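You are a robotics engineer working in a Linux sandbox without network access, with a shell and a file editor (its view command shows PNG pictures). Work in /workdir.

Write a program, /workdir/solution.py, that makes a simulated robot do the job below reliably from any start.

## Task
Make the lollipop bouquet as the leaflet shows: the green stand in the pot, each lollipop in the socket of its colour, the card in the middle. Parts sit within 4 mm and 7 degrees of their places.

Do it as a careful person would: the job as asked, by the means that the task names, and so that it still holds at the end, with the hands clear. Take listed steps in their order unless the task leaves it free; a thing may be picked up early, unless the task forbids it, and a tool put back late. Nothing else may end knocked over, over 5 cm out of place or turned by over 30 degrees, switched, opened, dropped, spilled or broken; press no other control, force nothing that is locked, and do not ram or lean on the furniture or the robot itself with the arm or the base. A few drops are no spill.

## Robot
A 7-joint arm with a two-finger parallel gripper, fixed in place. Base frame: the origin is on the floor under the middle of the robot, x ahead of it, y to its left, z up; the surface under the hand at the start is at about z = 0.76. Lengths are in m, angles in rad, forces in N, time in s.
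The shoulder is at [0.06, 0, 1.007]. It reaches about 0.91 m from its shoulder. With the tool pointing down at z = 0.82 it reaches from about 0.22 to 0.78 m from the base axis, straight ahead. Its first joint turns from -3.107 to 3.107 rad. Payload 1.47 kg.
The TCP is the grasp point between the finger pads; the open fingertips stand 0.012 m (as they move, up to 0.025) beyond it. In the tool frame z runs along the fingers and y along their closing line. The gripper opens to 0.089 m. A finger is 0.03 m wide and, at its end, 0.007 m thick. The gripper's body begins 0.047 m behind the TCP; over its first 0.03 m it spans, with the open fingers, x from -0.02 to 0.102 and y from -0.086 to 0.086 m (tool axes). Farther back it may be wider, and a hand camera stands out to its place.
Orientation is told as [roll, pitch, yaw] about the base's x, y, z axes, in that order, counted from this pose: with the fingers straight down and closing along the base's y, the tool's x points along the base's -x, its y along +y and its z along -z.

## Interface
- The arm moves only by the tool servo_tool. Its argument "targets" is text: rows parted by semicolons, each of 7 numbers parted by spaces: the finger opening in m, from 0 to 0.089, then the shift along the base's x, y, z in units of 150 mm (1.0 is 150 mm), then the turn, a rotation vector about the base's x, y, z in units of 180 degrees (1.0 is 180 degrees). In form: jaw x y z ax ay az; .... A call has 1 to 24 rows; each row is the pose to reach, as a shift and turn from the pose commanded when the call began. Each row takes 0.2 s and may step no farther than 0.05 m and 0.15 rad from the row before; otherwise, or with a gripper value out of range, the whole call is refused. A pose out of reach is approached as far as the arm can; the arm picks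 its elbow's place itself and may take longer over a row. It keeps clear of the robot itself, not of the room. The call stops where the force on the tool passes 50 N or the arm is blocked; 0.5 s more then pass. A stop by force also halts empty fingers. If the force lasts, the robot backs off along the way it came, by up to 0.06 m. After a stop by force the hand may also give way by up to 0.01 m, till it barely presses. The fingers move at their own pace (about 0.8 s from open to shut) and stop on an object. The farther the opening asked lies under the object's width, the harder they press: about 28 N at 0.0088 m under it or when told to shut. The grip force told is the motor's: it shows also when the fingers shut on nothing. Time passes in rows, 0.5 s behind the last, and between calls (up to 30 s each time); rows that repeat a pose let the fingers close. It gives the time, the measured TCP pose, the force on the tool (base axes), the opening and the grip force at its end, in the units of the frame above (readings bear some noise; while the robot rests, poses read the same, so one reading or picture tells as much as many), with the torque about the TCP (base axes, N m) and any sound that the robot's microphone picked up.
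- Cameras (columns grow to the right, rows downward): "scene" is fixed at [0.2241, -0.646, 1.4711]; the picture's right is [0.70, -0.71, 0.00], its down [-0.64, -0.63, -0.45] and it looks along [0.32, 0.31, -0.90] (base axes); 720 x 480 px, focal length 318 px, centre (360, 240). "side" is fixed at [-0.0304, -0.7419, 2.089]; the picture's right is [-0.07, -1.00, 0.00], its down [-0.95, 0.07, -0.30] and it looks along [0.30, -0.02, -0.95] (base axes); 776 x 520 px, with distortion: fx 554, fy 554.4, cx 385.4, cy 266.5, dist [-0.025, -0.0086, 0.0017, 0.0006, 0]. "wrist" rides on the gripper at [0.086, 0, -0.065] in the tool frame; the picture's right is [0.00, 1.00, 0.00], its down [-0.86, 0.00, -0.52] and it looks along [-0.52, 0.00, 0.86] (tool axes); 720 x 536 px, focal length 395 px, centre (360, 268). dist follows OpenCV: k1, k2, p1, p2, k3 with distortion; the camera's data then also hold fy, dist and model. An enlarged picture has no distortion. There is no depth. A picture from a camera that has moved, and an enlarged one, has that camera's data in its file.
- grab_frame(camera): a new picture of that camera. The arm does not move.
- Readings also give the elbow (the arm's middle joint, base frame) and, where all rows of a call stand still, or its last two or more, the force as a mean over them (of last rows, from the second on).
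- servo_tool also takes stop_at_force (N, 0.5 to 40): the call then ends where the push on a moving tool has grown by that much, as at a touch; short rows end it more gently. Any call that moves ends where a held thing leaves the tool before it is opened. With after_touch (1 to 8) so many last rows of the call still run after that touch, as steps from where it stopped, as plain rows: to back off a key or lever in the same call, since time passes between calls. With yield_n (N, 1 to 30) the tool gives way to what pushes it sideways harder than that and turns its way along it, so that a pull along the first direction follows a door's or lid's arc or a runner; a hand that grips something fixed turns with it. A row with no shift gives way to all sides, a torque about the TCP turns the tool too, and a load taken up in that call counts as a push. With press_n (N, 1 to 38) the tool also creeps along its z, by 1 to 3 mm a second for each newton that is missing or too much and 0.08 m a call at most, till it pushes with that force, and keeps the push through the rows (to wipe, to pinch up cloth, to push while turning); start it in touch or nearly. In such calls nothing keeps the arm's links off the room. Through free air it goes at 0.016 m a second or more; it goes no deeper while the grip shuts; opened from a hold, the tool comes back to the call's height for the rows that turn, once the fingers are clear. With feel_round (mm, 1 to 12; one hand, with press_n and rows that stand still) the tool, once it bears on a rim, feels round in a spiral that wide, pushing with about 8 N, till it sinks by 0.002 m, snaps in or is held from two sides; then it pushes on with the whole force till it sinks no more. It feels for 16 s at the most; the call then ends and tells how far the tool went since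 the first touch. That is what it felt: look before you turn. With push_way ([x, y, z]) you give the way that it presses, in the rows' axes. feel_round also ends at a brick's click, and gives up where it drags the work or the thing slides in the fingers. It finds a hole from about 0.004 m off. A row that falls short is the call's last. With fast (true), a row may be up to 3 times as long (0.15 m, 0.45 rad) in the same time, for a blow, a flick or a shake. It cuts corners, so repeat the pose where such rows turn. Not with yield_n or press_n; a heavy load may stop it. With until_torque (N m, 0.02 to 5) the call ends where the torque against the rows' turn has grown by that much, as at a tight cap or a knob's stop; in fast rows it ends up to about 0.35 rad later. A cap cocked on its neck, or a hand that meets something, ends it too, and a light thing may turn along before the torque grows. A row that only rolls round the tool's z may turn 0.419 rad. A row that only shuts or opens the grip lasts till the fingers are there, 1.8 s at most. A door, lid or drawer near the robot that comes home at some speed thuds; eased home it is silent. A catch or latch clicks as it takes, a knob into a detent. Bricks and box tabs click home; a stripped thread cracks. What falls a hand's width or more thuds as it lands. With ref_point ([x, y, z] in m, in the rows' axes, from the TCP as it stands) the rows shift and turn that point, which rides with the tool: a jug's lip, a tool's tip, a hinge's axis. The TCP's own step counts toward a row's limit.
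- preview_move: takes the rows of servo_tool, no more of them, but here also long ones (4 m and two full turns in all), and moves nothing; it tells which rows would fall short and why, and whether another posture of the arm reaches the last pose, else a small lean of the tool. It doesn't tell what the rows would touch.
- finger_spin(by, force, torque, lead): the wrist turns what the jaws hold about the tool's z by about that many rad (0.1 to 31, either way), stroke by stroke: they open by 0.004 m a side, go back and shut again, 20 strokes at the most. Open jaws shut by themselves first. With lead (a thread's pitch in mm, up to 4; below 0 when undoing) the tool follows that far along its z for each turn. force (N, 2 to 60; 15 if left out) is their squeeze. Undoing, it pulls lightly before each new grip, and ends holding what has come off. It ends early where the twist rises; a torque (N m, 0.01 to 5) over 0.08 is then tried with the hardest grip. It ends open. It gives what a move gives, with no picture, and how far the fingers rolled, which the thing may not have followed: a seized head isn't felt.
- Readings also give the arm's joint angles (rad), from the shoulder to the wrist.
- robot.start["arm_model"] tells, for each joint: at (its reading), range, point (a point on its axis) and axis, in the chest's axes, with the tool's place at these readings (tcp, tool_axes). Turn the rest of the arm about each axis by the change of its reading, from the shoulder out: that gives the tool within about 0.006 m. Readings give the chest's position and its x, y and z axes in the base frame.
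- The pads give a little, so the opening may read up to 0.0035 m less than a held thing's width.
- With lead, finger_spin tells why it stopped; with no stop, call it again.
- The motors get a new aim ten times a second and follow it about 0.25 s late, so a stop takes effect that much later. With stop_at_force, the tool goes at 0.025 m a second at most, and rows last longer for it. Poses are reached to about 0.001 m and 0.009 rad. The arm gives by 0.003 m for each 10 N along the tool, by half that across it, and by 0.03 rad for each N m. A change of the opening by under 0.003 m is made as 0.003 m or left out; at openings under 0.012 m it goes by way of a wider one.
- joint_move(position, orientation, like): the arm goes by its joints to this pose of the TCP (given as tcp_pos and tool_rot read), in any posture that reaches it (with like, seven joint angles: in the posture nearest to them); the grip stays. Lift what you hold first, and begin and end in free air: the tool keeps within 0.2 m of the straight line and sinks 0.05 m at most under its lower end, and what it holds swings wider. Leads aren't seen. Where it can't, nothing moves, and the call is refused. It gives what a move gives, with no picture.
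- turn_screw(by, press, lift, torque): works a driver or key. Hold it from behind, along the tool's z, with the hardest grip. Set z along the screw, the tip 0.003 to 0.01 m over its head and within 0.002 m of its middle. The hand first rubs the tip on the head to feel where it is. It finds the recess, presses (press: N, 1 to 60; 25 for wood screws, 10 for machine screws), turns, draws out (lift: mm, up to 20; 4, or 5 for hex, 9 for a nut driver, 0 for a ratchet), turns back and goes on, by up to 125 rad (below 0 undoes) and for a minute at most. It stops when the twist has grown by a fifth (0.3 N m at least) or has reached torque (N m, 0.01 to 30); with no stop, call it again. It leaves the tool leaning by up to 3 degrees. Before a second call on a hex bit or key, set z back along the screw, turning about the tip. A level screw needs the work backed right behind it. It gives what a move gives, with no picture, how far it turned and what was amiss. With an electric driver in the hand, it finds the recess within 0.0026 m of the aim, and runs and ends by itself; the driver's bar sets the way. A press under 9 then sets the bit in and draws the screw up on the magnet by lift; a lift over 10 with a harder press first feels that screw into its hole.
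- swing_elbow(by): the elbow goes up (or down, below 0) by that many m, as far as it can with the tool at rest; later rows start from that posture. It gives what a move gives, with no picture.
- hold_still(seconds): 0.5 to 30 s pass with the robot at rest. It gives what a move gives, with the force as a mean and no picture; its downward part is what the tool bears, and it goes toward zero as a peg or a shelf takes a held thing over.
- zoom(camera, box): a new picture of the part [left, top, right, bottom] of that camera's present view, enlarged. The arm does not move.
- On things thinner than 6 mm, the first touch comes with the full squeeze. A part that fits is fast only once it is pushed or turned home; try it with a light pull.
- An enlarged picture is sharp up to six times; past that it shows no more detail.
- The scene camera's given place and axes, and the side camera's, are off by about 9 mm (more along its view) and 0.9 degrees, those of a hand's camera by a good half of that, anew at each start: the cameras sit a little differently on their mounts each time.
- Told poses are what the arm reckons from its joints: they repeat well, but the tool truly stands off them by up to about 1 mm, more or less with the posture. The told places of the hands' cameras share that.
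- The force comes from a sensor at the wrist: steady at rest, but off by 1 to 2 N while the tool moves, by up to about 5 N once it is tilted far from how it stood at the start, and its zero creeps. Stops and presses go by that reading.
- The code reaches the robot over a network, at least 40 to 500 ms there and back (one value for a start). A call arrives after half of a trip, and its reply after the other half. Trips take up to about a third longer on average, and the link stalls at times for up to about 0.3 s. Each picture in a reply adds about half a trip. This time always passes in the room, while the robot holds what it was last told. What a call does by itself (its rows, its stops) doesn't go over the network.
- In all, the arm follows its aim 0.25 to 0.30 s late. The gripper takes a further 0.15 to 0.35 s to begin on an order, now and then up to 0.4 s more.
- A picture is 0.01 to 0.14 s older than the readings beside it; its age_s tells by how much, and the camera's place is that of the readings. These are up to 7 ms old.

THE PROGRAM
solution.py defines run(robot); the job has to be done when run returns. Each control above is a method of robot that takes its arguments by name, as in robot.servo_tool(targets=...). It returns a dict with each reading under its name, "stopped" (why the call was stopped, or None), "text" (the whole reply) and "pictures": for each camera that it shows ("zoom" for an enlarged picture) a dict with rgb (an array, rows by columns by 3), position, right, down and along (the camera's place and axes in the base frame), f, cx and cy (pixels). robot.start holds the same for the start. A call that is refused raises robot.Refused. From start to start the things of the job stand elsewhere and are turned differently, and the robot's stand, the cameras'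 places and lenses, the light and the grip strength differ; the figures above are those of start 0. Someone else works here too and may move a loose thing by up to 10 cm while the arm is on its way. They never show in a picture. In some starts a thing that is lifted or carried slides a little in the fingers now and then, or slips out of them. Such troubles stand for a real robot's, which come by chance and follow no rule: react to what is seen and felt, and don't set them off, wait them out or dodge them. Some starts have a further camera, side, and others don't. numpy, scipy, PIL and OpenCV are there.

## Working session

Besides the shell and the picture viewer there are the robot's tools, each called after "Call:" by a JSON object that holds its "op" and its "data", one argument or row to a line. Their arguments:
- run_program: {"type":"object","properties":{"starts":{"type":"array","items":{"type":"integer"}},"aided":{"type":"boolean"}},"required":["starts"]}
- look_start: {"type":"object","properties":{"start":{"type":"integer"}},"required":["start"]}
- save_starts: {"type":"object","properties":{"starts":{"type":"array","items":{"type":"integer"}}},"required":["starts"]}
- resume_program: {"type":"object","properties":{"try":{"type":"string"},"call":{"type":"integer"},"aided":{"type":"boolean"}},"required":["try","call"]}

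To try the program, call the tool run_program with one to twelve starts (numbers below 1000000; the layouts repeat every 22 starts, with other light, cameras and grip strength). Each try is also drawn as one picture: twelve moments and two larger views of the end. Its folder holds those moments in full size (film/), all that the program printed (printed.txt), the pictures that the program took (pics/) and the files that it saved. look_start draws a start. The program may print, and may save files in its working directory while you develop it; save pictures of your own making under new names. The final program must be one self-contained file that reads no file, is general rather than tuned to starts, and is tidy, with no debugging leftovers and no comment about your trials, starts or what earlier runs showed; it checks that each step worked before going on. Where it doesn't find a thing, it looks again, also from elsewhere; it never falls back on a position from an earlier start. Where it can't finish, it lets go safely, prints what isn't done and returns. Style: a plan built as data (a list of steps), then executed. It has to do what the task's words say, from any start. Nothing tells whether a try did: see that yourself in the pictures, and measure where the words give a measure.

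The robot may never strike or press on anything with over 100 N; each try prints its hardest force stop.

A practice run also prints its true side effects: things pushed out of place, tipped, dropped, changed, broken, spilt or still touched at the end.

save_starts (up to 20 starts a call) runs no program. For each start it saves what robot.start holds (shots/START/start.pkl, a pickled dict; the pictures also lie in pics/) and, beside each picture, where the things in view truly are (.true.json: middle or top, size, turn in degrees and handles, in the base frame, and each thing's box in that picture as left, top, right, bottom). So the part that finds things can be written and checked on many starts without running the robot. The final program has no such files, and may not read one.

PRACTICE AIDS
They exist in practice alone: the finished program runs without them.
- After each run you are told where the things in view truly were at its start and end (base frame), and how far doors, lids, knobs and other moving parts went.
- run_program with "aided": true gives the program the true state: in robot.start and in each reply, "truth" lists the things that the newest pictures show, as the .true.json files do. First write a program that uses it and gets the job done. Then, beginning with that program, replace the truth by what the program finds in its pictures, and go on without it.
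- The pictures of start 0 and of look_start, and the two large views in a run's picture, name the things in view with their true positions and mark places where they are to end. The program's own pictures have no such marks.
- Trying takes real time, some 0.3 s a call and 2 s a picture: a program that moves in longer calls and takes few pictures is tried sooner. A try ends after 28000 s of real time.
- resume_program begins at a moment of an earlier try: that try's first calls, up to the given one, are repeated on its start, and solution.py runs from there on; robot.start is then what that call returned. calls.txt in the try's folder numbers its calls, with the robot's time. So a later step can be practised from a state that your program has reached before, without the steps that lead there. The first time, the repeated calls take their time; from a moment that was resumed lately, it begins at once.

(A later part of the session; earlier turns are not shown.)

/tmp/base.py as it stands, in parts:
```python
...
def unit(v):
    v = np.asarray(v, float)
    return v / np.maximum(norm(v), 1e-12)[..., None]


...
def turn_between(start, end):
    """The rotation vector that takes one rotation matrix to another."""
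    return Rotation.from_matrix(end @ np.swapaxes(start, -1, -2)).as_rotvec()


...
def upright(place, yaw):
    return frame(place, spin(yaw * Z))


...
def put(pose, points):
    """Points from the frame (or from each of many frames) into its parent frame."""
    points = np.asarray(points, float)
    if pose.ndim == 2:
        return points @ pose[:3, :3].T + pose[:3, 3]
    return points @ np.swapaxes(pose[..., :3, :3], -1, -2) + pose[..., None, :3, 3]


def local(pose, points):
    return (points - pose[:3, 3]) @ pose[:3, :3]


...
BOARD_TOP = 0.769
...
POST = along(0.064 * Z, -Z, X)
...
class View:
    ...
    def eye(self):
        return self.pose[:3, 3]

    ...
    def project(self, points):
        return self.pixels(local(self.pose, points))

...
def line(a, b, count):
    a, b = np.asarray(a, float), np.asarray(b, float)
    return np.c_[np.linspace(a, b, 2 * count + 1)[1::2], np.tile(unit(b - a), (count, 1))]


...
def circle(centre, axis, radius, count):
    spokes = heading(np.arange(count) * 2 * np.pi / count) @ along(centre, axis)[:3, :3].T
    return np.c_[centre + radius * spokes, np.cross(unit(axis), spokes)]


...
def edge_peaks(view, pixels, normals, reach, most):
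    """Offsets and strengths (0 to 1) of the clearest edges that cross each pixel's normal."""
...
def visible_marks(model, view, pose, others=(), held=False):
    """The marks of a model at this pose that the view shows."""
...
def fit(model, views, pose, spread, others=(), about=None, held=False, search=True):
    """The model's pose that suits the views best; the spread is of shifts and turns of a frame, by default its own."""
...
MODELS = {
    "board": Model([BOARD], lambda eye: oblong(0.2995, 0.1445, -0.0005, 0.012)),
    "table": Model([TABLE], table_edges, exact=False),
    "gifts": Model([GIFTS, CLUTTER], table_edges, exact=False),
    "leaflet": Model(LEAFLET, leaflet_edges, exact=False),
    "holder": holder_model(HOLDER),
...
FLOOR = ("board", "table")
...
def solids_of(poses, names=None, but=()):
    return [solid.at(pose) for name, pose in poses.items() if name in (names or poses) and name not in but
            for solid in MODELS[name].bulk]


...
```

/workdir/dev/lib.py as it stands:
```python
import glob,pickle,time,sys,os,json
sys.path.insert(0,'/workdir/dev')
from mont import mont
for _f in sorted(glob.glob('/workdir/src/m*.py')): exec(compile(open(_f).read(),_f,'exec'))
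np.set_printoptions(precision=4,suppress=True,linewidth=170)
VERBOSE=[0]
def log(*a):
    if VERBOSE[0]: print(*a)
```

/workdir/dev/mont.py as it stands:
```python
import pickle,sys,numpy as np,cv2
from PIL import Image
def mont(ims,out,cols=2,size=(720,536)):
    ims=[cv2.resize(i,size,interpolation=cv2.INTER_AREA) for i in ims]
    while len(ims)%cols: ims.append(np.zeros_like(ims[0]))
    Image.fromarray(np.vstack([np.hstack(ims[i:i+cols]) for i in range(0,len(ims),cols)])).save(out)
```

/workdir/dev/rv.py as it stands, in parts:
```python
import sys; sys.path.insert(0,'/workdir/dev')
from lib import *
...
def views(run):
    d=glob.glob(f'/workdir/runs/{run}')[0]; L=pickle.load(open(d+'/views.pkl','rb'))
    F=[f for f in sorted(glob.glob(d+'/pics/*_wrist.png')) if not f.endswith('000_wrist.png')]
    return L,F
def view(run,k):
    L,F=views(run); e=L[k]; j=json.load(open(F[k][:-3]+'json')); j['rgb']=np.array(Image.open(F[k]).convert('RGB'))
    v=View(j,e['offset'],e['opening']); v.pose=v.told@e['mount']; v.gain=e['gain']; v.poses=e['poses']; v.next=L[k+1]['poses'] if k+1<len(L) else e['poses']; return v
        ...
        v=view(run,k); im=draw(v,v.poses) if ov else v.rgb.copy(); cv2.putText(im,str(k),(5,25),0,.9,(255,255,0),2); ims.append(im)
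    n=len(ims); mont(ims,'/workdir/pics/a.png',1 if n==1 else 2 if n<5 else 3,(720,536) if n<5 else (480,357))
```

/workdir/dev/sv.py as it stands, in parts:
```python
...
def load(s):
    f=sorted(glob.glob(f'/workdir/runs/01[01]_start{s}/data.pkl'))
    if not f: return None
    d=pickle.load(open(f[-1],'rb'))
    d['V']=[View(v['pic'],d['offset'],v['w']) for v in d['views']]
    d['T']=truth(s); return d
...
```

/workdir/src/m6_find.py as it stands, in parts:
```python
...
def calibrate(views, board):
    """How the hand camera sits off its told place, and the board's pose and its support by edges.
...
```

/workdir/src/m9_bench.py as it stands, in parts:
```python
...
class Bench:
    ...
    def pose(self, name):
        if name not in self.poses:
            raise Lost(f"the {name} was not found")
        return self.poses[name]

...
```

```bash
cd /workdir && python3 dev/sum.py '020*'; cat runs/020_start30/printed.txt | head
```

```text
020_start22  | stand>pot h1 1.0/3.81 ok | red>stand h0 0.98/3.82 ok | orange>stand h0 1.0/3.19 ok | purple>stand h0 1.0/3.83 ok | yellow>board h0 1.0/3.8 ok | blue>board h0 1.0/3.91 ok | yellow>stand h0 0.8/3.66 ok | blue>stand h0 0.9/2.8 ok | card>stand h1 1.0/3.07 ok | turn -35.8
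020_start26  ?blue | stand>pot h1 1.0/3.74 ok | red>stand h0 1.0/3.9 ok moved:red,4.8 | yellow>stand h0 0.93/3.6 ok | blue>stand h0 1.0/3.87 ok | orange>stand h0 1.0/3.69 ok | purple>stand h0 0.33/3.06 route-8 route-8 refused ok | card>stand h1 1.0/3.05 ok | turn -37.8
020_start27  ?yellow | stand>pot h1 1.0/3.75 refit:stand,0.08,246 !the stand is not where it was | stand>pot h1 1.0/3.9 ok | yellow>stand h0 0.51/3.0 refit:stand,0.93,12 ok | orange>stand h0 1.0/3.77 ok | red>board h0 0.66/0.21 ok | blue>stand h0 0.44/1.48 ok | purple>stand h0 0.13/1.83 ok | red>stand h0 1.0/3.69 ok | card>stand h1 0.97/3.03 ok | turn 36.1
020_start30  ?blue | blue>board h0 0.39/1.57 moved:blue,4.7 ok | stand>pot h1 1.0/3.76 turned3.6 ok | blue>stand h0 1.0/2.99 ok | purple>stand h0 0.35/2.47 ok | red>board h0 0.78/1.08 ok | yellow>board h0 0.72/2.67 ok moved:yellow,4.9 | orange>board h0 1.0/3.02 ok | red>stand h0 1.0/3.51 ok | yellow>stand h0 0.95/3.2 ok | orange>stand h0 1.0/2.44 ok | card>stand h1 1.0/3.03 ok | yellow>board h1 0.83/0.33 refit:yellow,0.72,27 ok | yellow>stand h0 1.0/3.83 ok | turn -36.4 | yellow>board h1 0.75/1.72 ok moved:yellow,5.7 | yellow>stand h0 1.0/3.3 ok
020_start47  | yellow>board h1 0.36/-0.23 ok | stand>pot h1 1.0/3.81 ok | red>stand h0 1.0/3.89 ok | yellow>stand h0 0.85/3.0 moved:yellow,7.4 !the yellow has moved | blue>stand h0 0.09/2.79 refit:stand,0.7,13 ok | orange>stand h0 1.0/3.1 ok | purple>stand h0 0.17/2.99 ok | yellow>stand h0 1.0/3.73 ok | card>stand h1 1.0/3.17 ok | turn -41.3
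020_start69  | yellow>board h0 0.3/-0.58 ok | stand>pot h1 1.0/3.82 turned4.1 ok | red>stand h0 1.0/3.88 ok | yellow>stand h0 1.0/3.72 ok | blue>stand h0 0.38/2.76 SLIP@251.0 !the blue left the fingers | orange>stand h0 1.0/3.1 ok | purple>stand h0 0.12/2.95 ok | blue>stand h0 0.04/1.36 ok | card>stand h1 1.0/3.22 SHORT31.3 SHORT30.9 SHORT31.1 ok | turn -36.4
The bouquet is done.
```

```bash
cd /workdir && grep -n "== carry card" -A140 runs/020_start30/log.txt | grep -v "    \. \|jump off\|route" | cut -c1-190 | head -120
```

```text
801:== carry card stand 1 0.02 1.0 3.03
810-  picture 92
811-    track 0.81 0.83 59 59 0.6
812-  refit card 0.81 59 [ 0.2 -0.5  0.5] [-0.  -0.1 -0. ]
814-  picture 93
815-    track 0.78 0.78 111 111 0.4
816-  refit card 0.78 52 [-0.1 -0.2 -0. ] [-0.  -0.1  0. ]
819-  picture 94
820-    track 0.8 0.8 165 165 0.4
821-  refit card 0.8 54 [-0.  -0.3 -0. ] [0. 0. 0.]
824-  picture 95
825-    track 0.73 0.78 56 56 6.2
826-  held card 0.73 56 at [-44.7  -0.9 -33.4] tip [57.9 -0.3 82.8] turn [-0.1 -0.6  0.2]
834-  picture 96
835-    track 0.83 0.88 56 56 7.2
836-  held card 0.79 112 at [-46.8  -0.7 -31.8] tip [57.9 -0.4 82.6] turn [ 0.   1.  -0.1]
837-    track 0.86 0.86 68 67 0.7
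838-  refit stand 0.86 68 [0.1 1.7 0.3] [-0.  0. -0.]
840-  picture 97
841-    track 0.86 0.86 56 56 3.0
842-  held card 0.86 112 at [-48.1  -0.6 -29.9] tip [57.7 -0.4 83.3] turn [ 0.   0.6 -0. ]
843-    track 0.86 0.86 86 86 0.3
844-  refit stand 0.86 86 [ 1.2 -0.9  0. ] [ 0. -0.  0.]
846-  picture 98
847-    track 0.8 0.8 56 56 0.5
848-  held card 0.83 112 at [-48.5  -0.6 -29.3] tip [57.6 -0.4 83.7] turn [ 0.   0.2 -0. ]
849-    track 0.86 0.86 87 88 0.1
850-  refit stand 0.86 87 [ 0.2 -0.1  0.1] [ 0.  0. -0.]
853-push card short 1.0 [ 0.1 -0.1  3.6]
854-  picture 99
855-    track 0.86 0.87 34 35 2.4
856-  held card 0.86 34 at [-48.6  -0.8 -29.1] tip [58.3 -0.1 83.1] turn [-0.1  0.4  0.1]
857-    track 0.86 0.86 131 131 0.0
858-  refit stand 0.86 131 [ 0.4 -0.9 -0.1] [ 0.  -0.  -0.1]
859-  seat card [ 0.2 -1.2 -1.1] [-0.3 -0.3 -0.1]
872-  picture 100
880-  picture 101
886-  picture 102
887-  find pot 0.6 292 0.86
888-  find pot 0.6 292 0.86
889-  find pot 0.37 198 0.18
890-  find pot 0.18 283 0.17
891-  find pot 0.14 277 0.21
892-found pot [-14.8  33.8  -2.1]
893-  find stand 0.55 462 0.66
894-  find stand 0.32 467 0.27
895-  find stand 0.24 497 0.23
896-  find stand 0.3 504 0.1
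897-  find stand 0.55 464 0.67
898-  find stand 0.55 461 0.67
899-  find stand 0.55 468 0.67
900-  find stand 0.25 314 0.37
901-  find stand 0.18 558 0.21
902-found stand [-15.6  34.1  47.2]
903-  find card 0.64 248 1.0
904-  find card 0.39 248 1.0
905-  find card 0.63 248 1.0
906-  find card 0.24 171 1.0
907-  find card 0.45 264 1.0
908-  find card 0.37 275 1.0
909-  find card 0.23 173 1.0
910-  find card 0.47 248 1.0
911-  find card 0.41 294 1.0
912-  find card 0.27 170 1.0
913-  find card 0.64 243 1.0
914-  find card 0.47 270 1.0
915-  find card 0.2 166 1.0
916-  find card 0.46 249 1.0
917-  find card 0.41 280 1.0
918-  find card 0.2 165 1.0
919-  find card 0.46 245 1.0
920-  find card 0.43 274 1.0
921-  find card 0.21 164 1.0
922-  find card 0.43 254 1.0
923-  find card 0.41 280 1.0
924-found card [-13.5  35.6 210.1]
925-  find red 0.69 228 1.0
926-  find red 0.65 226 1.0
927-  find red 0.69 228 1.0
928-  guesses [0.62, 0.54, 0.52, 0.49, 0.25, 0.24, 0.08, 0.07]
929-  find red 0.51 91 0.65
930-  find red 0.69 228 1.0
931-  find red 0.0 1 0.61
932-found red [-37.4 -19.9 162.2]
933-  find yellow 0.59 209 0.89
934-  find yellow 0.6 214 0.94
935-  find yellow 0.62 204 0.87
936-  guesses [0.65, 0.55, 0.54, 0.52, 0.49, 0.46, 0.33, 0.29]
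937-  find yellow 0.0 1 0.79
938-  find yellow 0.0 1 0.74
939-  find yellow 0.63 31 0.54
940-found yellow [ 28.6  -4.8 162.1]
941-  find blue 0.58 212 0.94
```

```bash
cd /workdir && grep -n "== carry card" -A190 runs/020_start69/log.txt | grep -v "jump off\|route\|track" | cut -c1-200 | head -150
```

```text
677:== carry card stand 1 0.02 1.0 3.22
678-    . 406.4 [ 377.  -559.4  998.8] 0.0205 0.0 [-0.1 -0.3 -0.1]  
680-    . 407.7 [ 331.9 -491.9 1024. ] 0.0205 0.1 [-0.1 -0.2  0.1]  
682-    . 409.4 [ 248.9 -571.1  991.4] 0.0205 0.2 [-0.3 -0.6  0.1]  
684-    . 411.1 [ 165.1 -649.4  959.6] 0.0205 0.2 [ 0.1 -0.3  0.1]  
686-    . 412.5 [ 187.2 -737.7  934.3] 0.0205 0.1 [-0.5 -0.3  0.4]  
688-  picture 75
690-  refit card 0.88 60 [ 1.4  0.4 -1.2] [ 0.  -0.3  0.1]
691-    . 415.3 [ 208.4 -755.5  902.7] 0.0205 0.0 [-0.3 -0.4  0.2]  
692-  picture 76
694-  refit card 0.87 54 [ 0.1 -0.  -0.1] [-0.1 -0.1  0. ]
695-    . 416.6 [ 208.2 -756.   901.7] 0.0205 0.0 [-0.2 -0.5  0.2]  
696-    . 419.8 [ 227.7 -770.9  874.9] 0.0205 0.1 [-0.2 -0.5  0.2]  
697-  picture 77
699-  refit card 0.88 48 [ 0.1 -0.1 -0.1] [-0.1 -0.   0. ]
700-    . 421.5 [ 227.7 -771.   875. ] 0.006 26.7 [-0.1 -0.3  0. ]  
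701-    . 425.6 [ 228.2 -773.   955.2] 0.006 27.0 [-0.3 -0.3  0.1]  
702-  picture 78
704-  held card 0.86 44 at [-44.7  -0.2 -33.1] tip [60.7  0.1 80.6] turn [-0.1  0.8  0.1]
706-    . 426.9 [ 228.2 -772.4 1035.3] 0.006 26.8 [-0.5 -0.6  0.4]  
708-    . 428.4 [ 349.1 -539.6 1123.4] 0.006 26.6 [-0.2 -0.2 -0.1]  
710-    . 429.5 [ 349.6 -539.9 1043.2] 0.006 26.4 [-0.1  0.1 -0.4]  
712-  picture 79
714-  held card 0.89 88 at [-44.7  -0.2 -33.8] tip [60.7  0.1 79.8] turn [-0.  0.  0.]
716-  refit stand 0.86 62 [-1.4  1.9  0.5] [ 0. -0. -0.]
717-    . 433.3 [ 374.4 -538.3  987.2] 0.006 26.7 [-0.1 -0.3 -0.2]  
718-  picture 80
720-  held card 0.87 88 at [-44.7  -0.2 -34.5] tip [60.7  0.1 79.2] turn [ 0. -0. -0.]
722-  refit stand 0.89 98 [ 0.2 -0.5  0.4] [ 0.1 -0.   0.1]
723-    . 434.9 [ 374.  -537.6  987.4] 0.006 26.7 [-0.2 -0.2 -0.2]  
724-    . 436.6 [ 374.5 -537.4  983.6] 0.006 26.9 [-0.3 -0.2  0.5] stopped in row 6: the force on the tool changed by as much as was asked; the commanded pose now lies on the row's line, as far along 
725-push card short 31.3 [-0.3 -0.2  0.5]
726-  picture 81
728-  held card 0.91 43 at [-44.7  -0.3 -34.7] tip [60.8  0.3 78.8] turn [-0.1  0.1  0.1]
730-  refit stand 0.9 98 [ 0.4 -0.1  0.2] [ 0.  -0.  -0.1]
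731-  seat card [ -0.1  -0.1 -31.6] [-0.1 -0.3 -0.2]
732-    . 439.2 [ 374.7 -537.4 1016.7] 0.006 26.5 [-0.2  0.  -0.3]  
734-    . 440.2 [ 350.9 -538.9 1043.6] 0.006 26.8 [0.1 0.  0. ]  
736-  picture 82
738-  held card 0.89 86 at [-44.9  -0.3 -34.4] tip [60.8  0.2 78.9] turn [ 0.   0.1 -0. ]
740-  refit stand 0.91 59 [-0.3  0.2  0.1] [0. 0. 0.]
741-    . 444.0 [ 375.1 -537.7  986.5] 0.006 27.1 [-0.2 -0.3 -0.2]  
742-  picture 83
744-  held card 0.88 88 at [-44.6  -0.3 -34.6] tip [60.8  0.2 79. ] turn [ 0.  -0.2 -0. ]
746-  refit stand 0.9 97 [ 0.  -0.2  0. ] [ 0. -0. -0.]
747-    . 445.6 [ 373.9 -537.1  987.8] 0.006 27.1 [-0.2  0.  -0.1]  
748-    . 447.4 [ 374.1 -537.7  983.5] 0.006 26.7 [-0.3 -0.2  0.4] stopped in row 6: the force on the tool changed by as much as was asked; the commanded pose now lies on the row's line, as far along 
749-push card short 30.9 [-0.3 -0.2  0.4]
750-  picture 84
752-  held card 0.86 43 at [-44.6  -0.3 -34.8] tip [60.9  0.3 78.8] turn [-0.   0.1  0. ]
754-  refit stand 0.9 97 [ 0.3  0.  -0.1] [ 0.  -0.  -0.1]
755-  seat card [  0.3   0.2 -31.5] [0.2 0.1 0.2]
756-    . 449.9 [ 374.1 -537.6 1017.2] 0.006 26.6 [-0.2 -0.2 -0.4]  
758-    . 450.9 [ 351.1 -539.5 1043.2] 0.006 26.8 [-0.3 -0.5  0. ]  
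760-  picture 85
762-  held card 0.87 88 at [-44.5  -0.3 -34.6] tip [60.8  0.3 79.2] turn [-0.  -0.1 -0. ]
764-  refit stand 0.91 59 [-0.2  0.   0.1] [ 0.  0. -0.]
765-    . 454.8 [ 374.4 -537.3  987.1] 0.006 26.7 [-0.3 -0.3 -0.1]  
766-  picture 86
768-  held card 0.86 88 at [-44.   -0.3 -34.8] tip [60.7  0.2 79.5] turn [ 0.  -0.3 -0. ]
770-  refit stand 0.91 98 [ 0. -0. -0.] [ 0. -0.  0.]
771-    . 456.3 [ 374.5 -537.3  988.1] 0.006 26.7 [-0.1 -0.1 -0.4]  
772-    . 458.1 [ 374.4 -537.4  983.9] 0.006 26.7 [-0.2 -0.3  0.4] stopped in row 6: the force on the tool changed by as much as was asked; the commanded pose now lies on the row's line, as far along 
773-push card short 31.1 [-0.2 -0.3  0.4]
774-  picture 87
776-  held card 0.88 44 at [-44.1  -0.3 -35. ] tip [60.8  0.3 79.2] turn [-0.   0.1  0. ]
778-  refit stand 0.89 99 [-0.  -0.2 -0.1] [ 0. -0.  0.]
779-  seat card [  0.3   0.1 -31.3] [0.1 0.1 0.1]
780-    . 460.6 [ 374.7 -537.1 1017.1] 0.006 26.4 [-0.1 -0.1 -0.3]  
782-    . 461.6 [ 351.4 -538.4 1044.1] 0.006 27.1 [ 0.   0.  -0.1]  
784-  picture 88
786-  held card 0.88 88 at [-43.7  -0.2 -35.1] tip [60.7  0.2 79.4] turn [ 0.  -0.2 -0. ]
788-  refit stand 0.9 65 [0.4 0.4 0.1] [ 0.  0. -0.]
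789-    . 465.5 [ 375.  -538.1  987. ] 0.006 27.0 [-0.2 -0.3 -0.1]  
790-  picture 89
792-  held card 0.88 88 at [-43.2  -0.2 -35.7] tip [60.7  0.2 79.4] turn [ 0.  -0.3 -0. ]
794-  refit stand 0.9 98 [-0.4 -0.3 -0.2] [ 0. -0.  0.]
795-    . 467.0 [ 374.9 -537.1  987.7] 0.006 26.9 [-0.2 -0.2 -0.3]  
796-    . 471.7 [ 375.1 -536.8  951.6] 0.006 26.7 [-2.2 -0.3  0.5]  
797-push card short -1.0 [-2.2 -0.3  0.5]
798-  picture 90
800-  held card 0.82 20 at [-43.3  -0.1 -35.6] tip [60.5  0.1 79.5] turn [ 0.1 -0.  -0.1]
802-  refit stand 0.82 146 [-0.9  0.5  0.6] [-0.2 -0.  -0.3]
803-  seat card [0.2 1.2 1.8] [-0.3  0.1 -0.3]
804-    . 473.3 [ 375.9 -537.1  950.6] 0.02 0.1 [ 0.2 -0.3  0. ]  
805-    . 476.6 [ 335.3 -540.2  994.7] 0.02 0.1 [-0.1 -0.4 -0.1]  
807-    . 477.8 [ 295.2 -475.2 1019.9] 0.02 0.0 [-0.3 -0.3 -0.4]  
809-    . 479.8 [ 303.3 -434.7 1026.3] 0.02 0.0 [-0.1 -0.3 -0.1]  
811-    . 481.6 [ 311.3 -393.7 1032.8] 0.02 0.0 [-0.1 -0.9  0.3]  
813-    . 483.7 [ 363.5 -402.  1014.4] 0.02 0.1 [-0.3 -0.5  0.3]  
815-    . 485.3 [ 363.5 -401.8 1014.2] 0.0887 0.1 [-0.2 -0.5  0.2]  
816-  picture 91
818-    . 487.5 [ 337.9 -428.2 1016.5] 0.0887 0.0 [-0.1 -0.5  0.2]  
820-    . 489.2 [ 312.1 -455.2 1019.7] 0.0887 0.1 [-0.1 -0.4  0.2]  
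822-    . 491.0 [ 286.1 -481.6 1022.8] 0.0887 0.1 [-0.2 -0.5 -0.1]  
824-    . 492.9 [ 260.2 -508.5 1025.7] 0.0887 0.0 [-0.4 -0.3  0.2]  
826-  picture 92
828-    . 494.8 [ 312.9 -504.6 1053.1] 0.0887 0.0 [-0.2 -0.5  0.2]  
830-    . 496.5 [ 363.8 -501.  1080.3] 0.0887 0.1 [-0.3 -0.6  0.2]  
832-  picture 93
833-  find pot 0.69 335 0.83
834-  find pot 0.69 335 0.83
835-  find pot 0.21 311 0.03
836-  find pot 0.35 201 0.21
837-  find pot 0.16 259 0.2
838-found pot [-32.2  -5.3   2.3]
839-  find stand 0.71 429 0.62
840-found stand [-32.9  -5.5  51.7]
841-  find card 0.72 253 1.0
842-found card [-32.   -6.6 212.5]
843-  find red 0.77 232 0.92
844-found red [-19.9 -61.6 165.9]
845-  find yellow 0.71 240 1.0
846-found yellow [ 24.7  -9.9 166.3]
847-  find blue 0.72 240 0.99
848-found blue [ -9.3  47.  166.4]
849-  find orange 0.7 150 0.92
850-  find orange 0.71 151 0.94
851-found orange [-76.6  32.1 166. ]
852-  find purple 0.8 193 0.96
853-found purple [-82.7 -35.  166. ]
854-  seat card [ 0.6  1.1 -0.3] [  0.4   0.5 -36.4]
855-== turn -36.4 3.2 0 1.88
856-    . 501.1 [ 363.4 -501.  1080.1] 0.03 0.0 [-0.1 -0.4  0.1]  
858-    . 503.0 [ 369.  -506.7 1081.9] 0.03 0.0 [-0.1 -0.7  0.1]  
860-    . 504.8 [ 373.8 -512.4 1083.2] 0.03 0.0 [-0.1 -0.4 -0.1]  
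862-    . 506.6 [ 379.7 -517.7 1085. ] 0.03 0.1 [-0.1 -0.4  0.1]  
864-  picture 94
866-  refit card 0.71 95 [-0.6 -0.5  0. ] [ 0.4 -0.   0.4]
867-    . 509.6 [ 380.3 -525.5 1040.7] 0.03 0.1 [-0.1 -0.3  0.2]  
```

```bash
cd /workdir && rm -f pics/a.png && cat > dev/crop.py <<'E'
import sys; sys.path.insert(0,'/workdir/dev')
from rv import *
run=sys.argv[1]; name=sys.argv[2]; half=int(sys.argv[3]); ims=[]
for k in map(int,sys.argv[4:]):
    v=view(run,k); P=v.next if name in v.next else v.poses
    c=put(P['stand'],POST[:3,3]) if name=='post' else P[name][:3,3]
    u=v.project(c); z=480/(2*half)
    M=np.array([[z,0,240-z*u[0]],[0,z,240-z*u[1]]])
    im=cv2.warpAffine(v.rgb,M,(480,480),flags=cv2.INTER_CUBIC)
    for n in P:
        if n in ('table','gifts','board','leaflet'): continue
        m=MODELS[n].edges(local(P[n],v.eye))
        for w in v.project(put(P[n],m[:,:3])):
            w=M@[*w,1]
            if abs(w).max()<3000: cv2.circle(im,(int(w[0]*8),int(w[1]*8)),8,(255,0,255),-1,cv2.LINE_AA,3)
    cv2.putText(im,str(k),(5,25),0,.9,(255,255,0),2); ims.append(im)
mont(ims,'/workdir/pics/a.png',3 if len(ims)>4 else 2,(480,480))
E
python3 dev/crop.py 020_start69 post 45 80 81 84 87 89 90 && echo ok
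```

```text
ok
```

```bash
cd /workdir && sed -n 941,975p runs/020_start30/log.txt | grep -v "    \. \|jump off\|route" | cut -c1-190; grep -n "found\|^==" runs/020_start30/log.txt | sed -n '1,200p' | cut -c1-100 | awk 'NR<=14 || /stand|pot|yellow|==/' | head -70
```

```text
  find blue 0.58 212 0.94
  find blue 0.6 212 1.0
  find blue 0.59 211 0.94
  guesses [0.35, 0.28, 0.15, 0.13, 0.13, 0.13, 0.11, 0.1]
  find blue 0.41 188 1.0
  find blue 0.47 242 0.91
found blue [ 34.6  64.1 161.5]
  find orange 0.57 217 0.88
  find orange 0.57 213 0.88
  find orange 0.63 206 0.89
  guesses [0.31, 0.3, 0.27, 0.26, 0.18, 0.18, 0.12, 0.11]
  find orange 0.65 199 0.88
  find orange 0.0 1 0.62
  find orange 0.0 1 0.65
found orange [-28.7  90.9 160.3]
  find purple 0.58 237 0.96
  find purple 0.6 235 1.0
  find purple 0.61 238 1.0
  guesses [0.62, 0.55, 0.26, 0.25, 0.23, 0.21, 0.18, 0.13]
  find purple 0.54 244 0.97
  find purple 0.48 229 0.94
  find purple 0.64 65 0.45
found purple [-72.8  39.1 163.7]
  seat card [ 1.4 -1.2 -2.5] [ -1.2   0.2 -36. ]
== carry yellow board 1 0.01 0.83 0.33
35:found holder [-190.3   -0.2    0.9]
39:found card holder [240.3  60.3  -2.6]
43:found pot [-17.1  32.6  -2.5]
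52:found stand [179.6 -50.7  -4.2]
73:found card [247.1  63.1 157.8]
80:found red [-294.7  128.7   12.9]
87:found yellow [-320.4   70.2    3.9]
94:found blue None
101:found orange [ -41.7 -161.5    3.2]
108:found purple [-168.5  125.    15.1]
143:found blue [85.4 21.5  4.3]
144:== carry blue board 0 0.038 0.39 1.57
191:== carry stand pot 1 0.036 1.0 3.76
265:== carry blue stand 0 0.038 1.0 2.99
331:== carry purple stand 0 0.046 0.35 2.47
395:== carry red board 0 0.036 0.78 1.08
481:found yellow [-320.1   69.4    1. ]
484:== carry yellow board 0 0.038 0.72 2.67
534:== carry orange board 0 0.046 1.0 3.02
582:== carry red stand 0 0.046 1.0 3.51
651:== carry yellow stand 0 0.046 0.95 3.2
726:== carry orange stand 0 0.038 1.0 2.44
801:== carry card stand 1 0.02 1.0 3.03
892:found pot [-14.8  33.8  -2.1]
902:found stand [-15.6  34.1  47.2]
940:found yellow [ 28.6  -4.8 162.1]
965:== carry yellow board 1 0.01 0.83 0.33
1017:== carry yellow stand 0 0.046 1.0 3.83
1084:== turn -36.4 3.2 0 1.9
1139:found pot [-14.7  33.9  -1.7]
1149:found stand [-14.7  34.4  47.2]
1187:found yellow [ 29.1  -4.4 162.2]
1212:== carry yellow board 1 0.014 0.75 1.72
1262:== carry yellow stand 0 0.046 1.0 3.3
```

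View /workdir/pics/a.png

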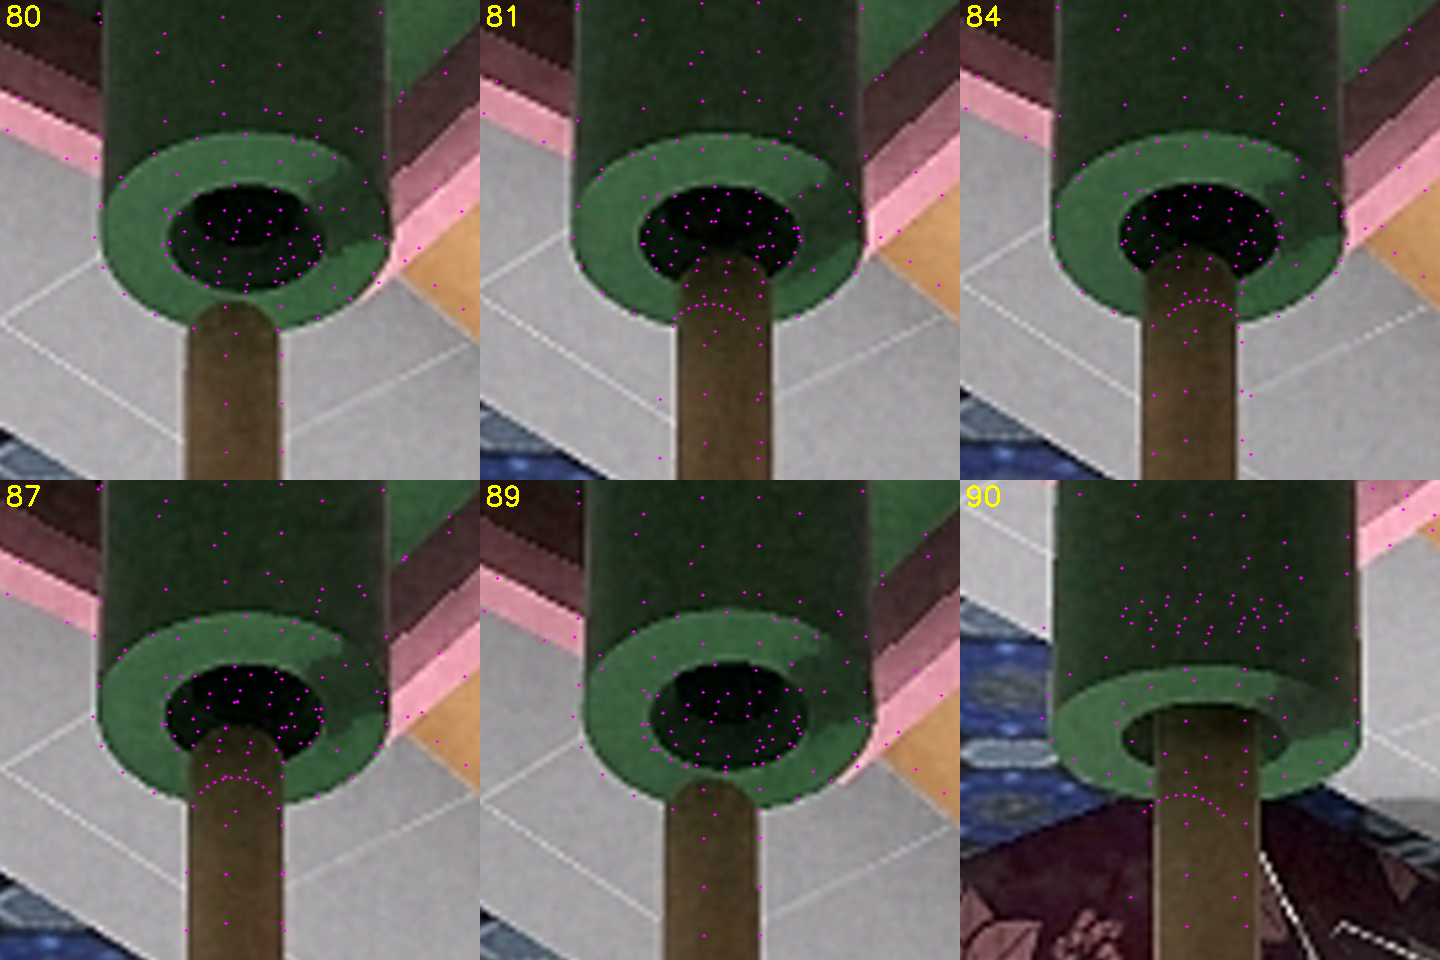

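```bash
cd /workdir && grep -h "^push" runs/01[5-8]*/log.txt runs/020*/log.txt | awk '{n[$2=="card"?"card":$2=="stand"?"stand":"lolli"]++; if ($4>2) s[$2=="card"?"card":$2=="stand"?"stand":"lolli"]++} END{for(k in n) print k,n[k],s[k]}'; grep "^push" runs/01[5-8]*/log.txt runs/020*/log.txt | awk '$4>2' | cut -c1-120; cat dev/lib.py | head -60; python3 - <<'E'
import sys; sys.path.insert(0,'/workdir/dev')
from rv import *
for d in sorted(glob.glob('/workdir/runs/01[5-8]*')+glob.glob('/workdir/runs/020*')):
    try: L=pickle.load(open(d+'/views.pkl','rb'))
    except Exception as e: continue
    e=[x for x in L if 'pot' in x['poses'] and 'stand' in x['poses']][0]; P=e['poses']; m=e['mount']
    print(d.split('/')[-1], (m[:3,3]*1e3).round(1), np.degrees(turn_between(np.eye(3),m[:3,:3])).round(2), 'board z',round(P['board'][2,3]*1e3,1), {n:round((P[n][2,3]-0.769)*1e3,1) for n in ('holder','card holder','pot','stand') if n in P})
E
```

```text
stand 30 2
card 26 4
lolli 169 
runs/015_start4/log.txt:push stand short 15.5 [0.1 0.  1.7]
runs/015_start4/log.txt:push stand short 14.7 [ 0.1 -0.4  1.4]
runs/017_start8/log.txt:push card short 31.6 [0.3 0.5 1.1]
runs/020_start69/log.txt:push card short 31.3 [-0.3 -0.2  0.5]
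runs/020_start69/log.txt:push card short 30.9 [-0.3 -0.2  0.4]
runs/020_start69/log.txt:push card short 31.1 [-0.2 -0.3  0.4]
import glob,pickle,time,sys,os,json
sys.path.insert(0,'/workdir/dev')
from mont import mont
for _f in sorted(glob.glob('/workdir/src/m*.py')): exec(compile(open(_f).read(),_f,'exec'))
np.set_printoptions(precision=4,suppress=True,linewidth=170)
VERBOSE=[0]
def log(*a):
    if VERBOSE[0]: print(*a)
015_start2 [ 0.3  5.3 -6.7] [-0.16  0.05 -0.29] board z 769.2 {'holder': np.float64(-0.1), 'card holder': np.float64(0.6), 'pot': np.float64(0.2), 'stand': np.float64(0.2)}
015_start4 [ 2.4 -4.1  4.6] [-0.05 -0.04  0.27] board z 769.0 {'holder': np.float64(-0.0), 'card holder': np.float64(-0.1), 'pot': np.float64(-0.1), 'stand': np.float64(0.5)}
016_start1 [-2.  -3.3 -1.1] [-0.33  0.22  0.23] board z 769.2 {'holder': np.float64(0.0), 'card holder': np.float64(0.7), 'pot': np.float64(0.6), 'stand': np.float64(1.2)}
016_start3 [ 3.7  1.2 -6. ] [0.17 0.03 0.37] board z 768.9 {'holder': np.float64(0.1), 'card holder': np.float64(-0.7), 'pot': np.float64(-0.0), 'stand': np.float64(-0.5)}
016_start5 [ 3.5 -0.6  7.2] [ 0.09 -0.03  0.43] board z 768.6 {'holder': np.float64(-0.5), 'card holder': np.float64(-0.4), 'pot': np.float64(-0.3), 'stand': np.float64(-0.4)}
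016_start6 [  5.5  -2.1 -11.8] [-0.03  0.58  0.27] board z 767.9 {'holder': np.float64(-0.8), 'card holder': np.float64(-0.9), 'pot': np.float64(-0.6), 'stand': np.float64(-0.5)}
017_start10 [ 2.6 -0.8 11. ] [-0.05  0.49  0.18] board z 768.8 {'holder': np.float64(-0.4), 'card holder': np.float64(-0.9), 'pot': np.float64(-0.5), 'stand': np.float64(-0.5)}
017_start11 [3.8 5.3 4.6] [-0.02 -0.02 -0.14] board z 768.7 {'holder': np.float64(-0.4), 'card holder': np.float64(-0.6), 'pot': np.float64(-0.1), 'stand': np.float64(-0.1)}
017_start22 [1.  3.  5.6] [0.01 0.1  0.16] board z 768.7 {'holder': np.float64(-0.5), 'card holder': np.float64(-0.4), 'pot': np.float64(-0.3), 'stand': np.float64(-0.5)}
017_start28 [-3.   0.6  0.6] [-0.65 -0.01 -0.2 ] board z 768.8 {'holder': np.float64(0.1), 'card holder': np.float64(-0.1), 'pot': np.float64(-0.3), 'stand': np.float64(-0.1)}
017_start44 [ 2.   1.4 -0.8] [0.28 0.29 0.1 ] board z 768.6 {'holder': np.float64(-0.9), 'card holder': np.float64(-1.1), 'pot': np.float64(-0.8), 'stand': np.float64(-1.9)}
017_start7 [ 4.5 -0.1  0. ] [-0.08 -0.32 -0.24] board z 769.2 {'holder': np.float64(-0.1), 'card holder': np.float64(0.3), 'pot': np.float64(0.5), 'stand': np.float64(-0.0)}
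017_start8 [-3.7 -2.2  0.5] [-0.42 -0.02 -0.35] board z 768.5 {'holder': np.float64(-0.3), 'card holder': np.float64(-0.6), 'pot': np.float64(-0.5), 'stand': np.float64(-0.6)}
017_start9 [-3.3  1.  -5.4] [-0.5  -0.38 -0.12] board z 769.0 {'holder': np.float64(-0.1), 'card holder': np.float64(-0.2), 'pot': np.float64(-0.1), 'stand': np.float64(-0.3)}
018_start23 [1.  5.  7.5] [ 0.29 -0.56  0.17] board z 770.2 {'holder': np.float64(0.9), 'card holder': np.float64(1.5), 'pot': np.float64(1.3), 'stand': np.float64(1.8)}
018_start25 [ 3.2 -4.3  1.3] [ 0.37 -0.02 -0.44] board z 768.5 {'holder': np.float64(-0.3), 'card holder': np.float64(-0.8), 'pot': np.float64(-0.6), 'stand': np.float64(-0.5)}
018_start28 [-3.1  0.7  0.7] [-0.63  0.04 -0.17] board z 768.9 {'holder': np.float64(0.1), 'card holder': np.float64(-0.1), 'pot': np.float64(-0.4), 'stand': np.float64(-0.4)}
018_start3 [ 3.6  1.2 -6.1] [0.17 0.07 0.34] board z 769.2 {'holder': np.float64(0.4), 'card holder': np.float64(-0.3), 'pot': np.float64(0.1), 'stand': np.float64(-0.1)}
018_start47 [ 0.8 -3.2 -4.7] [-0.29  0.05  0.4 ] board z 769.7 {'holder': np.float64(1.0), 'card holder': np.float64(0.9), 'pot': np.float64(0.6), 'stand': np.float64(0.5)}
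018_start9 [-3.4  1.  -5.3] [-0.52 -0.38 -0.15] board z 769.1 {'holder': np.float64(-0.1), 'card holder': np.float64(-0.4), 'pot': np.float64(-0.2), 'stand': np.float64(-0.4)}
020_start22 [1.  3.  5.6] [0.04 0.1  0.13] board z 768.7 {'holder': np.float64(-0.4), 'card holder': np.float64(-0.4), 'pot': np.float64(-0.1), 'stand': np.float64(-0.7)}
020_start26 [ 1.1 -3.7  4.3] [-0.29 -0.34  0.38] board z 768.3 {'holder': np.float64(-0.8), 'card holder': np.float64(-0.5), 'pot': np.float64(-0.5), 'stand': np.float64(0.3)}
020_start27 [ 4.7 -0.   1.7] [ 0.37 -0.49 -0.12] board z 769.6 {'holder': np.float64(0.2), 'card holder': np.float64(1.1), 'pot': np.float64(0.6), 'stand': np.float64(1.3)}
020_start30 [-3.5  5.1  5.2] [0.42 0.24 0.25] board z 770.5 {'holder': np.float64(2.4), 'card holder': np.float64(-1.1), 'pot': np.float64(-1.1), 'stand': np.float64(-2.8)}
020_start47 [ 0.9 -3.2 -4.6] [-0.31  0.03  0.39] board z 769.5 {'holder': np.float64(0.8), 'card holder': np.float64(0.5), 'pot': np.float64(0.5), 'stand': np.float64(0.4)}
020_start69 [ 0.9 -3.1  8.1] [-0.25 -0.28  0.32] board z 767.6 {'holder': np.float64(-0.2), 'card holder': np.float64(-2.4), 'pot': np.float64(-1.2), 'stand': np.float64(-2.9)}
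```

```bash
cd /workdir && rm -f pics/a.png && cat > dev/t10.py <<'E'
import sys; sys.path.insert(0,'/workdir/dev')
from rv import *
run=sys.argv[1]
V=[view(run,k) for k in range(6)]
L,F=views(run); e=[x for x in L if 'pot' in x['poses'] and 'stand' in x['poses']][0]; P=e['poses']; m=e['mount']
ims=[]
for v in V:
    v.pose=v.told@m
    marks=visible_marks(MODELS['board'],v,P['board'])
    px=v.project(put(P['board'],marks[:,:3])); t=unit(v.project(put(P['board'],marks[:,:3]+1e-4*marks[:,3:]))-px); n=t[:,::-1]*[1,-1]
    pk,st=edge_peaks(v,px,n,6,1)
    im=v.rgb.copy()
    for p,nn,a,s in zip(px,n,pk[:,0],st[:,0]):
        if s>0.4: cv2.line(im,tuple(p.astype(int).tolist()),tuple((p+15*a*nn).astype(int).tolist()),(255,0,255),2)
    ims.append(im)
    print(len(marks), np.median(np.abs(pk[:,0])).round(2), v.opening, (v.eye*1e3).round(), L[len(ims)-1]['joints'])
mont(ims,'/workdir/pics/a.png',3,(640,476))
E
python3 dev/t10.py 020_start30; head -34 runs/020_start30/log.txt | cut -c1-160
```

```text
74 3.11 0.0887 [ 528. -150. 1143.] [-0.56  -0.459  0.241  2.539 -0.414  0.384  0.424]
74 0.71 0.0887 [ 650. -361. 1146.] [-0.574  0.389 -0.002  1.279  0.072  1.309 -0.061]
123 0.73 0.0887 [ 472. -535. 1147.] [-0.859  0.347 -0.049  1.319 -0.056  1.349  0.059]
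89 0.88 0.0887 [ 276. -686. 1146.] [-1.211  0.508 -0.058  1.11  -0.044  1.349  0.045]
97 1.33 0.0887 [ 118. -495. 1144.] [-1.829 -0.403  0.379  2.494  1.155  0.384 -0.976]
121 0.71 0.0887 [ 319. -338. 1143.] [-1.634 -0.572  0.375  2.517  1.063  0.93  -1.707]
    . 0.0 [ 391.4  -15.4 1121.5] 0.0887 0.0 [0. 0. 0.]  
route 10 [47. 47.] 0 0 2
    . 4.5 [ 464.3 -113.  1071.5] 0.0887 0.0 [-0.3  0.1 -0.3]  
jump off by 0.01 
    . 6.6 [ 500.5 -162.  1045.6] 0.0887 0.2 [-0.4 -0.1 -0.4]  
jump off by 0.01 
  picture 0
route 10 [47. 47.] 0 0 2
    . 8.3 [ 545.7 -244.4 1058.3] 0.0887 0.0 [-0.4  0.1 -0.2]  
jump off by 0.02 
    . 10.1 [ 591.5 -326.7 1070.7] 0.0887 0.0 [ 0.1 -0.3 -0.2]  
jump off by 0.02 
  picture 1
route 10 [47. 47.] 0 0 1
    . 11.7 [ 423.7 -481.9 1074.4] 0.0887 0.1 [-0.1  0.1  0.3]  
jump off by 0.03 
  picture 2
route 10 [47. 47.] 0 0 1
    . 14.1 [ 249.9 -623.4 1070.2] 0.0887 0.0 [-0.2 -0.1  0.1]  
jump off by 0.04 
  picture 3
route 10 [47. 47.] 0 0 2
    . 17.1 [ 191.4 -554.1 1057.2] 0.0887 0.0 [-0.4  0.  -0.3]  
jump off by 0.13 [ 0.13 -0.   -0.13  0.    0.    0.   -0.  ]
    . 18.6 [ 131.8 -484.8 1042.7] 0.0887 0.0 [-0.5  0.3 -0.5]  
jump off by 0.08 
  picture 4
route 10 [47. 47.] 0 0 1
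    . 20.7 [ 300.8 -352.4 1043.3] 0.0887 0.1 [-0.3 -0.1 -0.6]  
jump off by 0.09 
  picture 5
  find holder 0.56 436 1.0
  find holder 0.41 431 1.0
  find holder 0.36 431 0.74
```

View /workdir/pics/a.png

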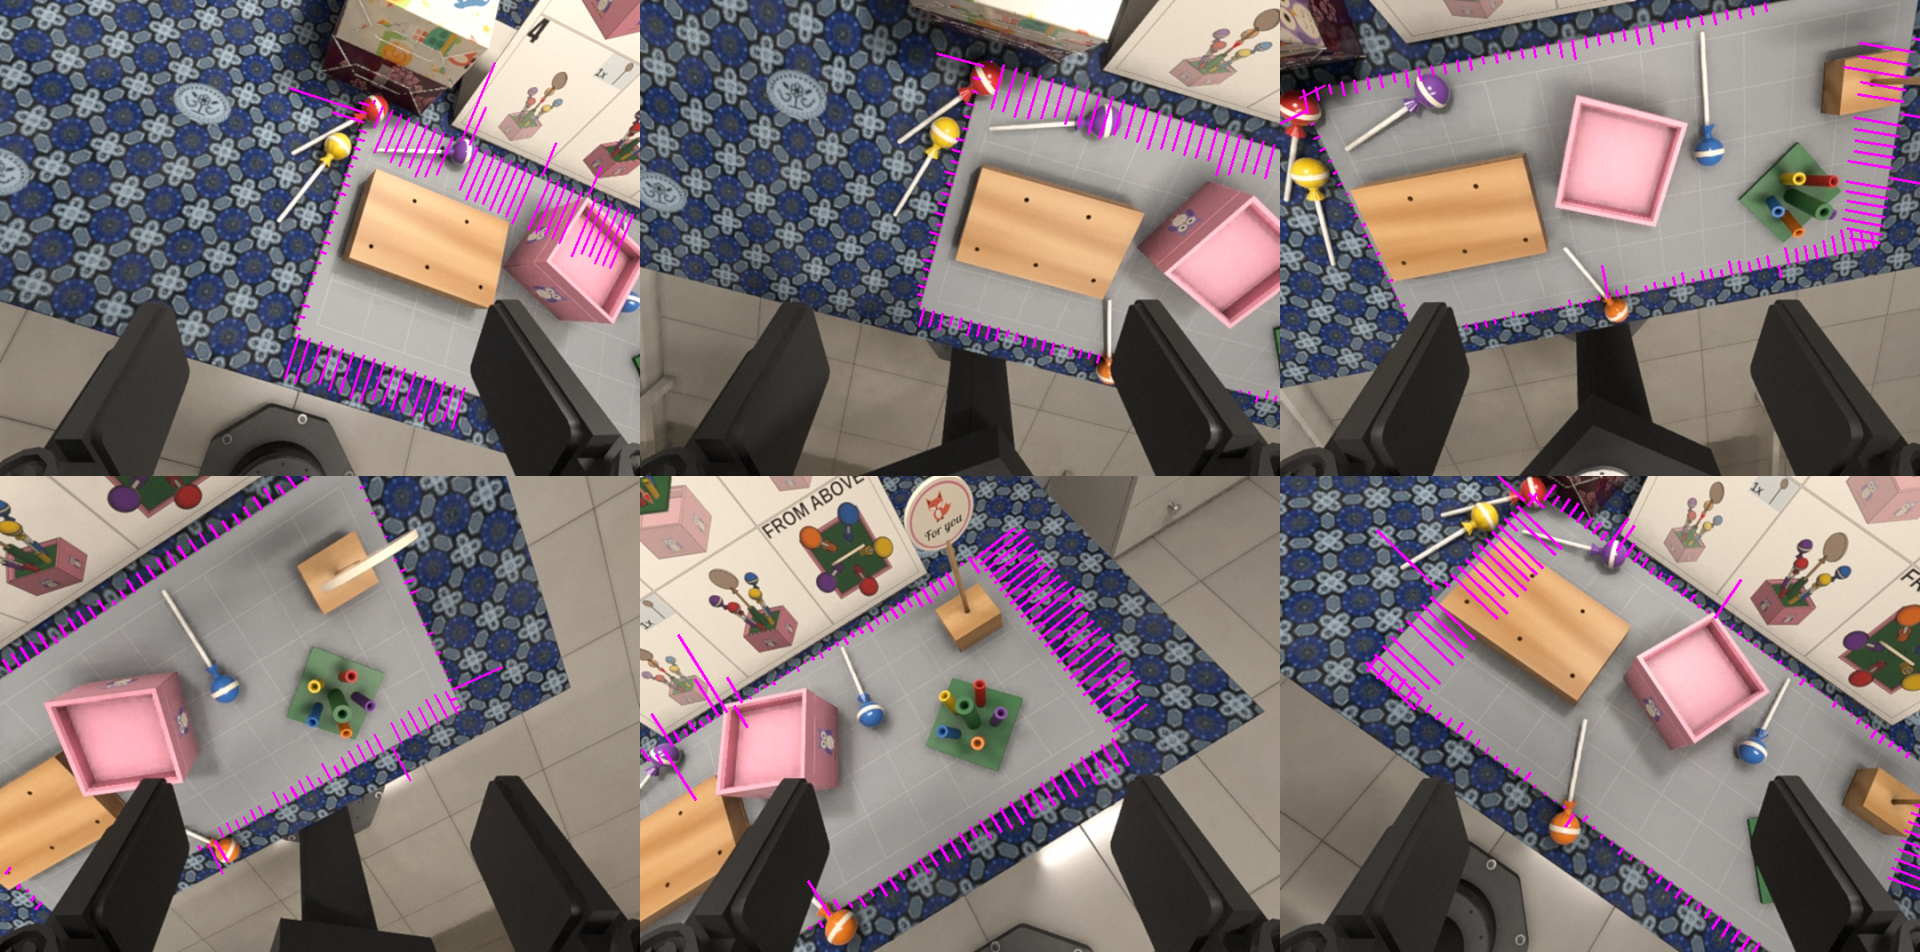

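```bash
cd /workdir && cat > dev/t11.py <<'E'
import sys; sys.path.insert(0,'/workdir/dev')
from rv import *
seen=set(); R={}
for d in sorted(glob.glob('/workdir/runs/01[4-8]*')+glob.glob('/workdir/runs/02*'))[::-1]:
    run=d.split('/')[-1]; s=run.split('start')[1]
    if s in seen: continue
    try: L,F=views(run); e=[x for x in L if 'pot' in x['poses']][0]
    except Exception: continue
    seen.add(s)
    V=[view(run,k) for k in range(6)]
    for v in V: v.pose=v.told
    b=e['poses']['board']@upright((0.006,-0.005,0),0.012); b[2,3]=BOARD_TOP
    t=time.time(); m,f=calibrate(V,b); t=time.time()-t
    P=dict(board=f.pose); z=[]
    for n in ('holder','card holder','pot','stand'):
        p=e['poses'][n].copy(); p[2,3]=BOARD_TOP
        g=fit(MODELS[n],V,p,(0.004,0.004,0.003,0,0,0.03),solids_of(e['poses'],but=[n,*FLOOR])); z.append((g.pose[2,3]-BOARD_TOP,g.support))
    z=np.array(z)
    print(f'{run:14}', (m[:3,3]*1e3).round(1), np.degrees(turn_between(np.eye(3),m[:3,:3])).round(2), round(f.support,2),'z',round((f.pose[2,3]-BOARD_TOP)*1e3,1),(z[:,0]*1e3).round(1),z[:,1].mean().round(3),round(t,1))
E
python3 dev/t11.py
```

```text
020_start69    [ 0.9 -3.1  8.1] [-0.26 -0.28  0.32] 0.82 z -1.4 [-0.2 -2.5 -1.2 -2.9] 0.74 0.4
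020_start47    [ 0.9 -3.2 -4.6] [-0.31  0.03  0.39] 0.86 z 0.5 [0.7 0.5 0.5 0.4] 0.768 0.4
020_start30    [-3.5  5.1  5.1] [0.42 0.25 0.23] 0.6 z 1.4 [ 2.5 -1.4 -2.2 -2.8] 0.578 0.4
020_start27    [ 4.7 -0.   1.7] [ 0.37 -0.49 -0.12] 0.87 z 0.6 [0.2 1.1 0.6 1.3] 0.812 0.4
020_start26    [ 1.1 -3.7  4.3] [-0.29 -0.34  0.38] 0.88 z -0.7 [-0.8 -0.5 -0.5  0.3] 0.837 0.4
020_start22    [1.  3.  5.6] [0.04 0.1  0.13] 0.87 z -0.3 [-0.4 -0.4 -0.1 -0.7] 0.837 0.4
018_start9     [-3.4  1.  -5.3] [-0.52 -0.38 -0.15] 0.93 z 0.1 [-0.1 -0.4 -0.2 -0.4] 0.871 0.4
018_start3     [ 3.6  1.2 -6.1] [0.17 0.07 0.34] 0.88 z 0.2 [ 0.3 -0.3  0.1 -0.1] 0.803 0.4
018_start28    [-3.1  0.7  0.7] [-0.63  0.04 -0.17] 0.8 z -0.1 [ 0.1 -0.2 -0.4 -0.4] 0.734 0.4
018_start25    [ 3.2 -4.3  1.3] [ 0.37 -0.02 -0.44] 0.9 z -0.5 [-0.3 -0.8 -0.6 -0.5] 0.842 0.4
018_start23    [1.  5.  7.5] [ 0.29 -0.56  0.17] 0.9 z 1.2 [0.9 1.5 1.3 1.8] 0.845 0.4
017_start8     [-3.7 -2.2  0.5] [-0.41 -0.02 -0.35] 0.87 z -0.5 [-0.3 -0.5 -0.5 -0.6] 0.804 0.4
017_start7     [ 4.5 -0.1  0. ] [-0.08 -0.32 -0.24] 0.85 z 0.2 [-0.1  0.4  0.5 -0. ] 0.863 0.4
017_start44    [ 2.   1.4 -0.8] [0.28 0.29 0.1 ] 0.79 z -0.4 [-0.9 -1.2 -0.8 -1.9] 0.724 0.4
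017_start11    [3.8 5.3 4.6] [-0.02 -0.02 -0.14] 0.9 z -0.3 [-0.4 -0.6 -0.1 -0.1] 0.831 0.4
017_start10    [ 2.6 -0.8 11. ] [-0.05  0.49  0.18] 0.88 z -0.2 [-0.5 -1.  -0.5 -0.5] 0.818 0.4
016_start6     [  5.5  -2.1 -11.8] [-0.03  0.58  0.27] 0.91 z -1.1 [-0.7 -0.8 -0.6 -0.5] 0.848 0.4
016_start5     [ 3.5 -0.6  7.2] [ 0.09 -0.03  0.43] 0.87 z -0.4 [-0.5 -0.4 -0.3 -0.4] 0.821 0.4
016_start1     [-2.  -3.3 -1.1] [-0.33  0.22  0.23] 0.88 z 0.2 [0.  0.8 0.6 1.2] 0.81 0.4
015_start4     [ 2.4 -4.1  4.6] [-0.05 -0.04  0.27] 0.89 z -0.0 [-0.  -0.  -0.1  0.5] 0.844 0.4
015_start2     [ 0.3  5.3 -6.7] [-0.16  0.05 -0.29] 0.86 z 0.2 [-0.1  0.6  0.3  0.2] 0.85 0.4
014_start0     [ 5.9 -2.8 10.8] [ 0.48  0.16 -0.31] 0.86 z -0.7 [-0.6 -0.5 -0.1 -0.6] 0.842 0.4
```

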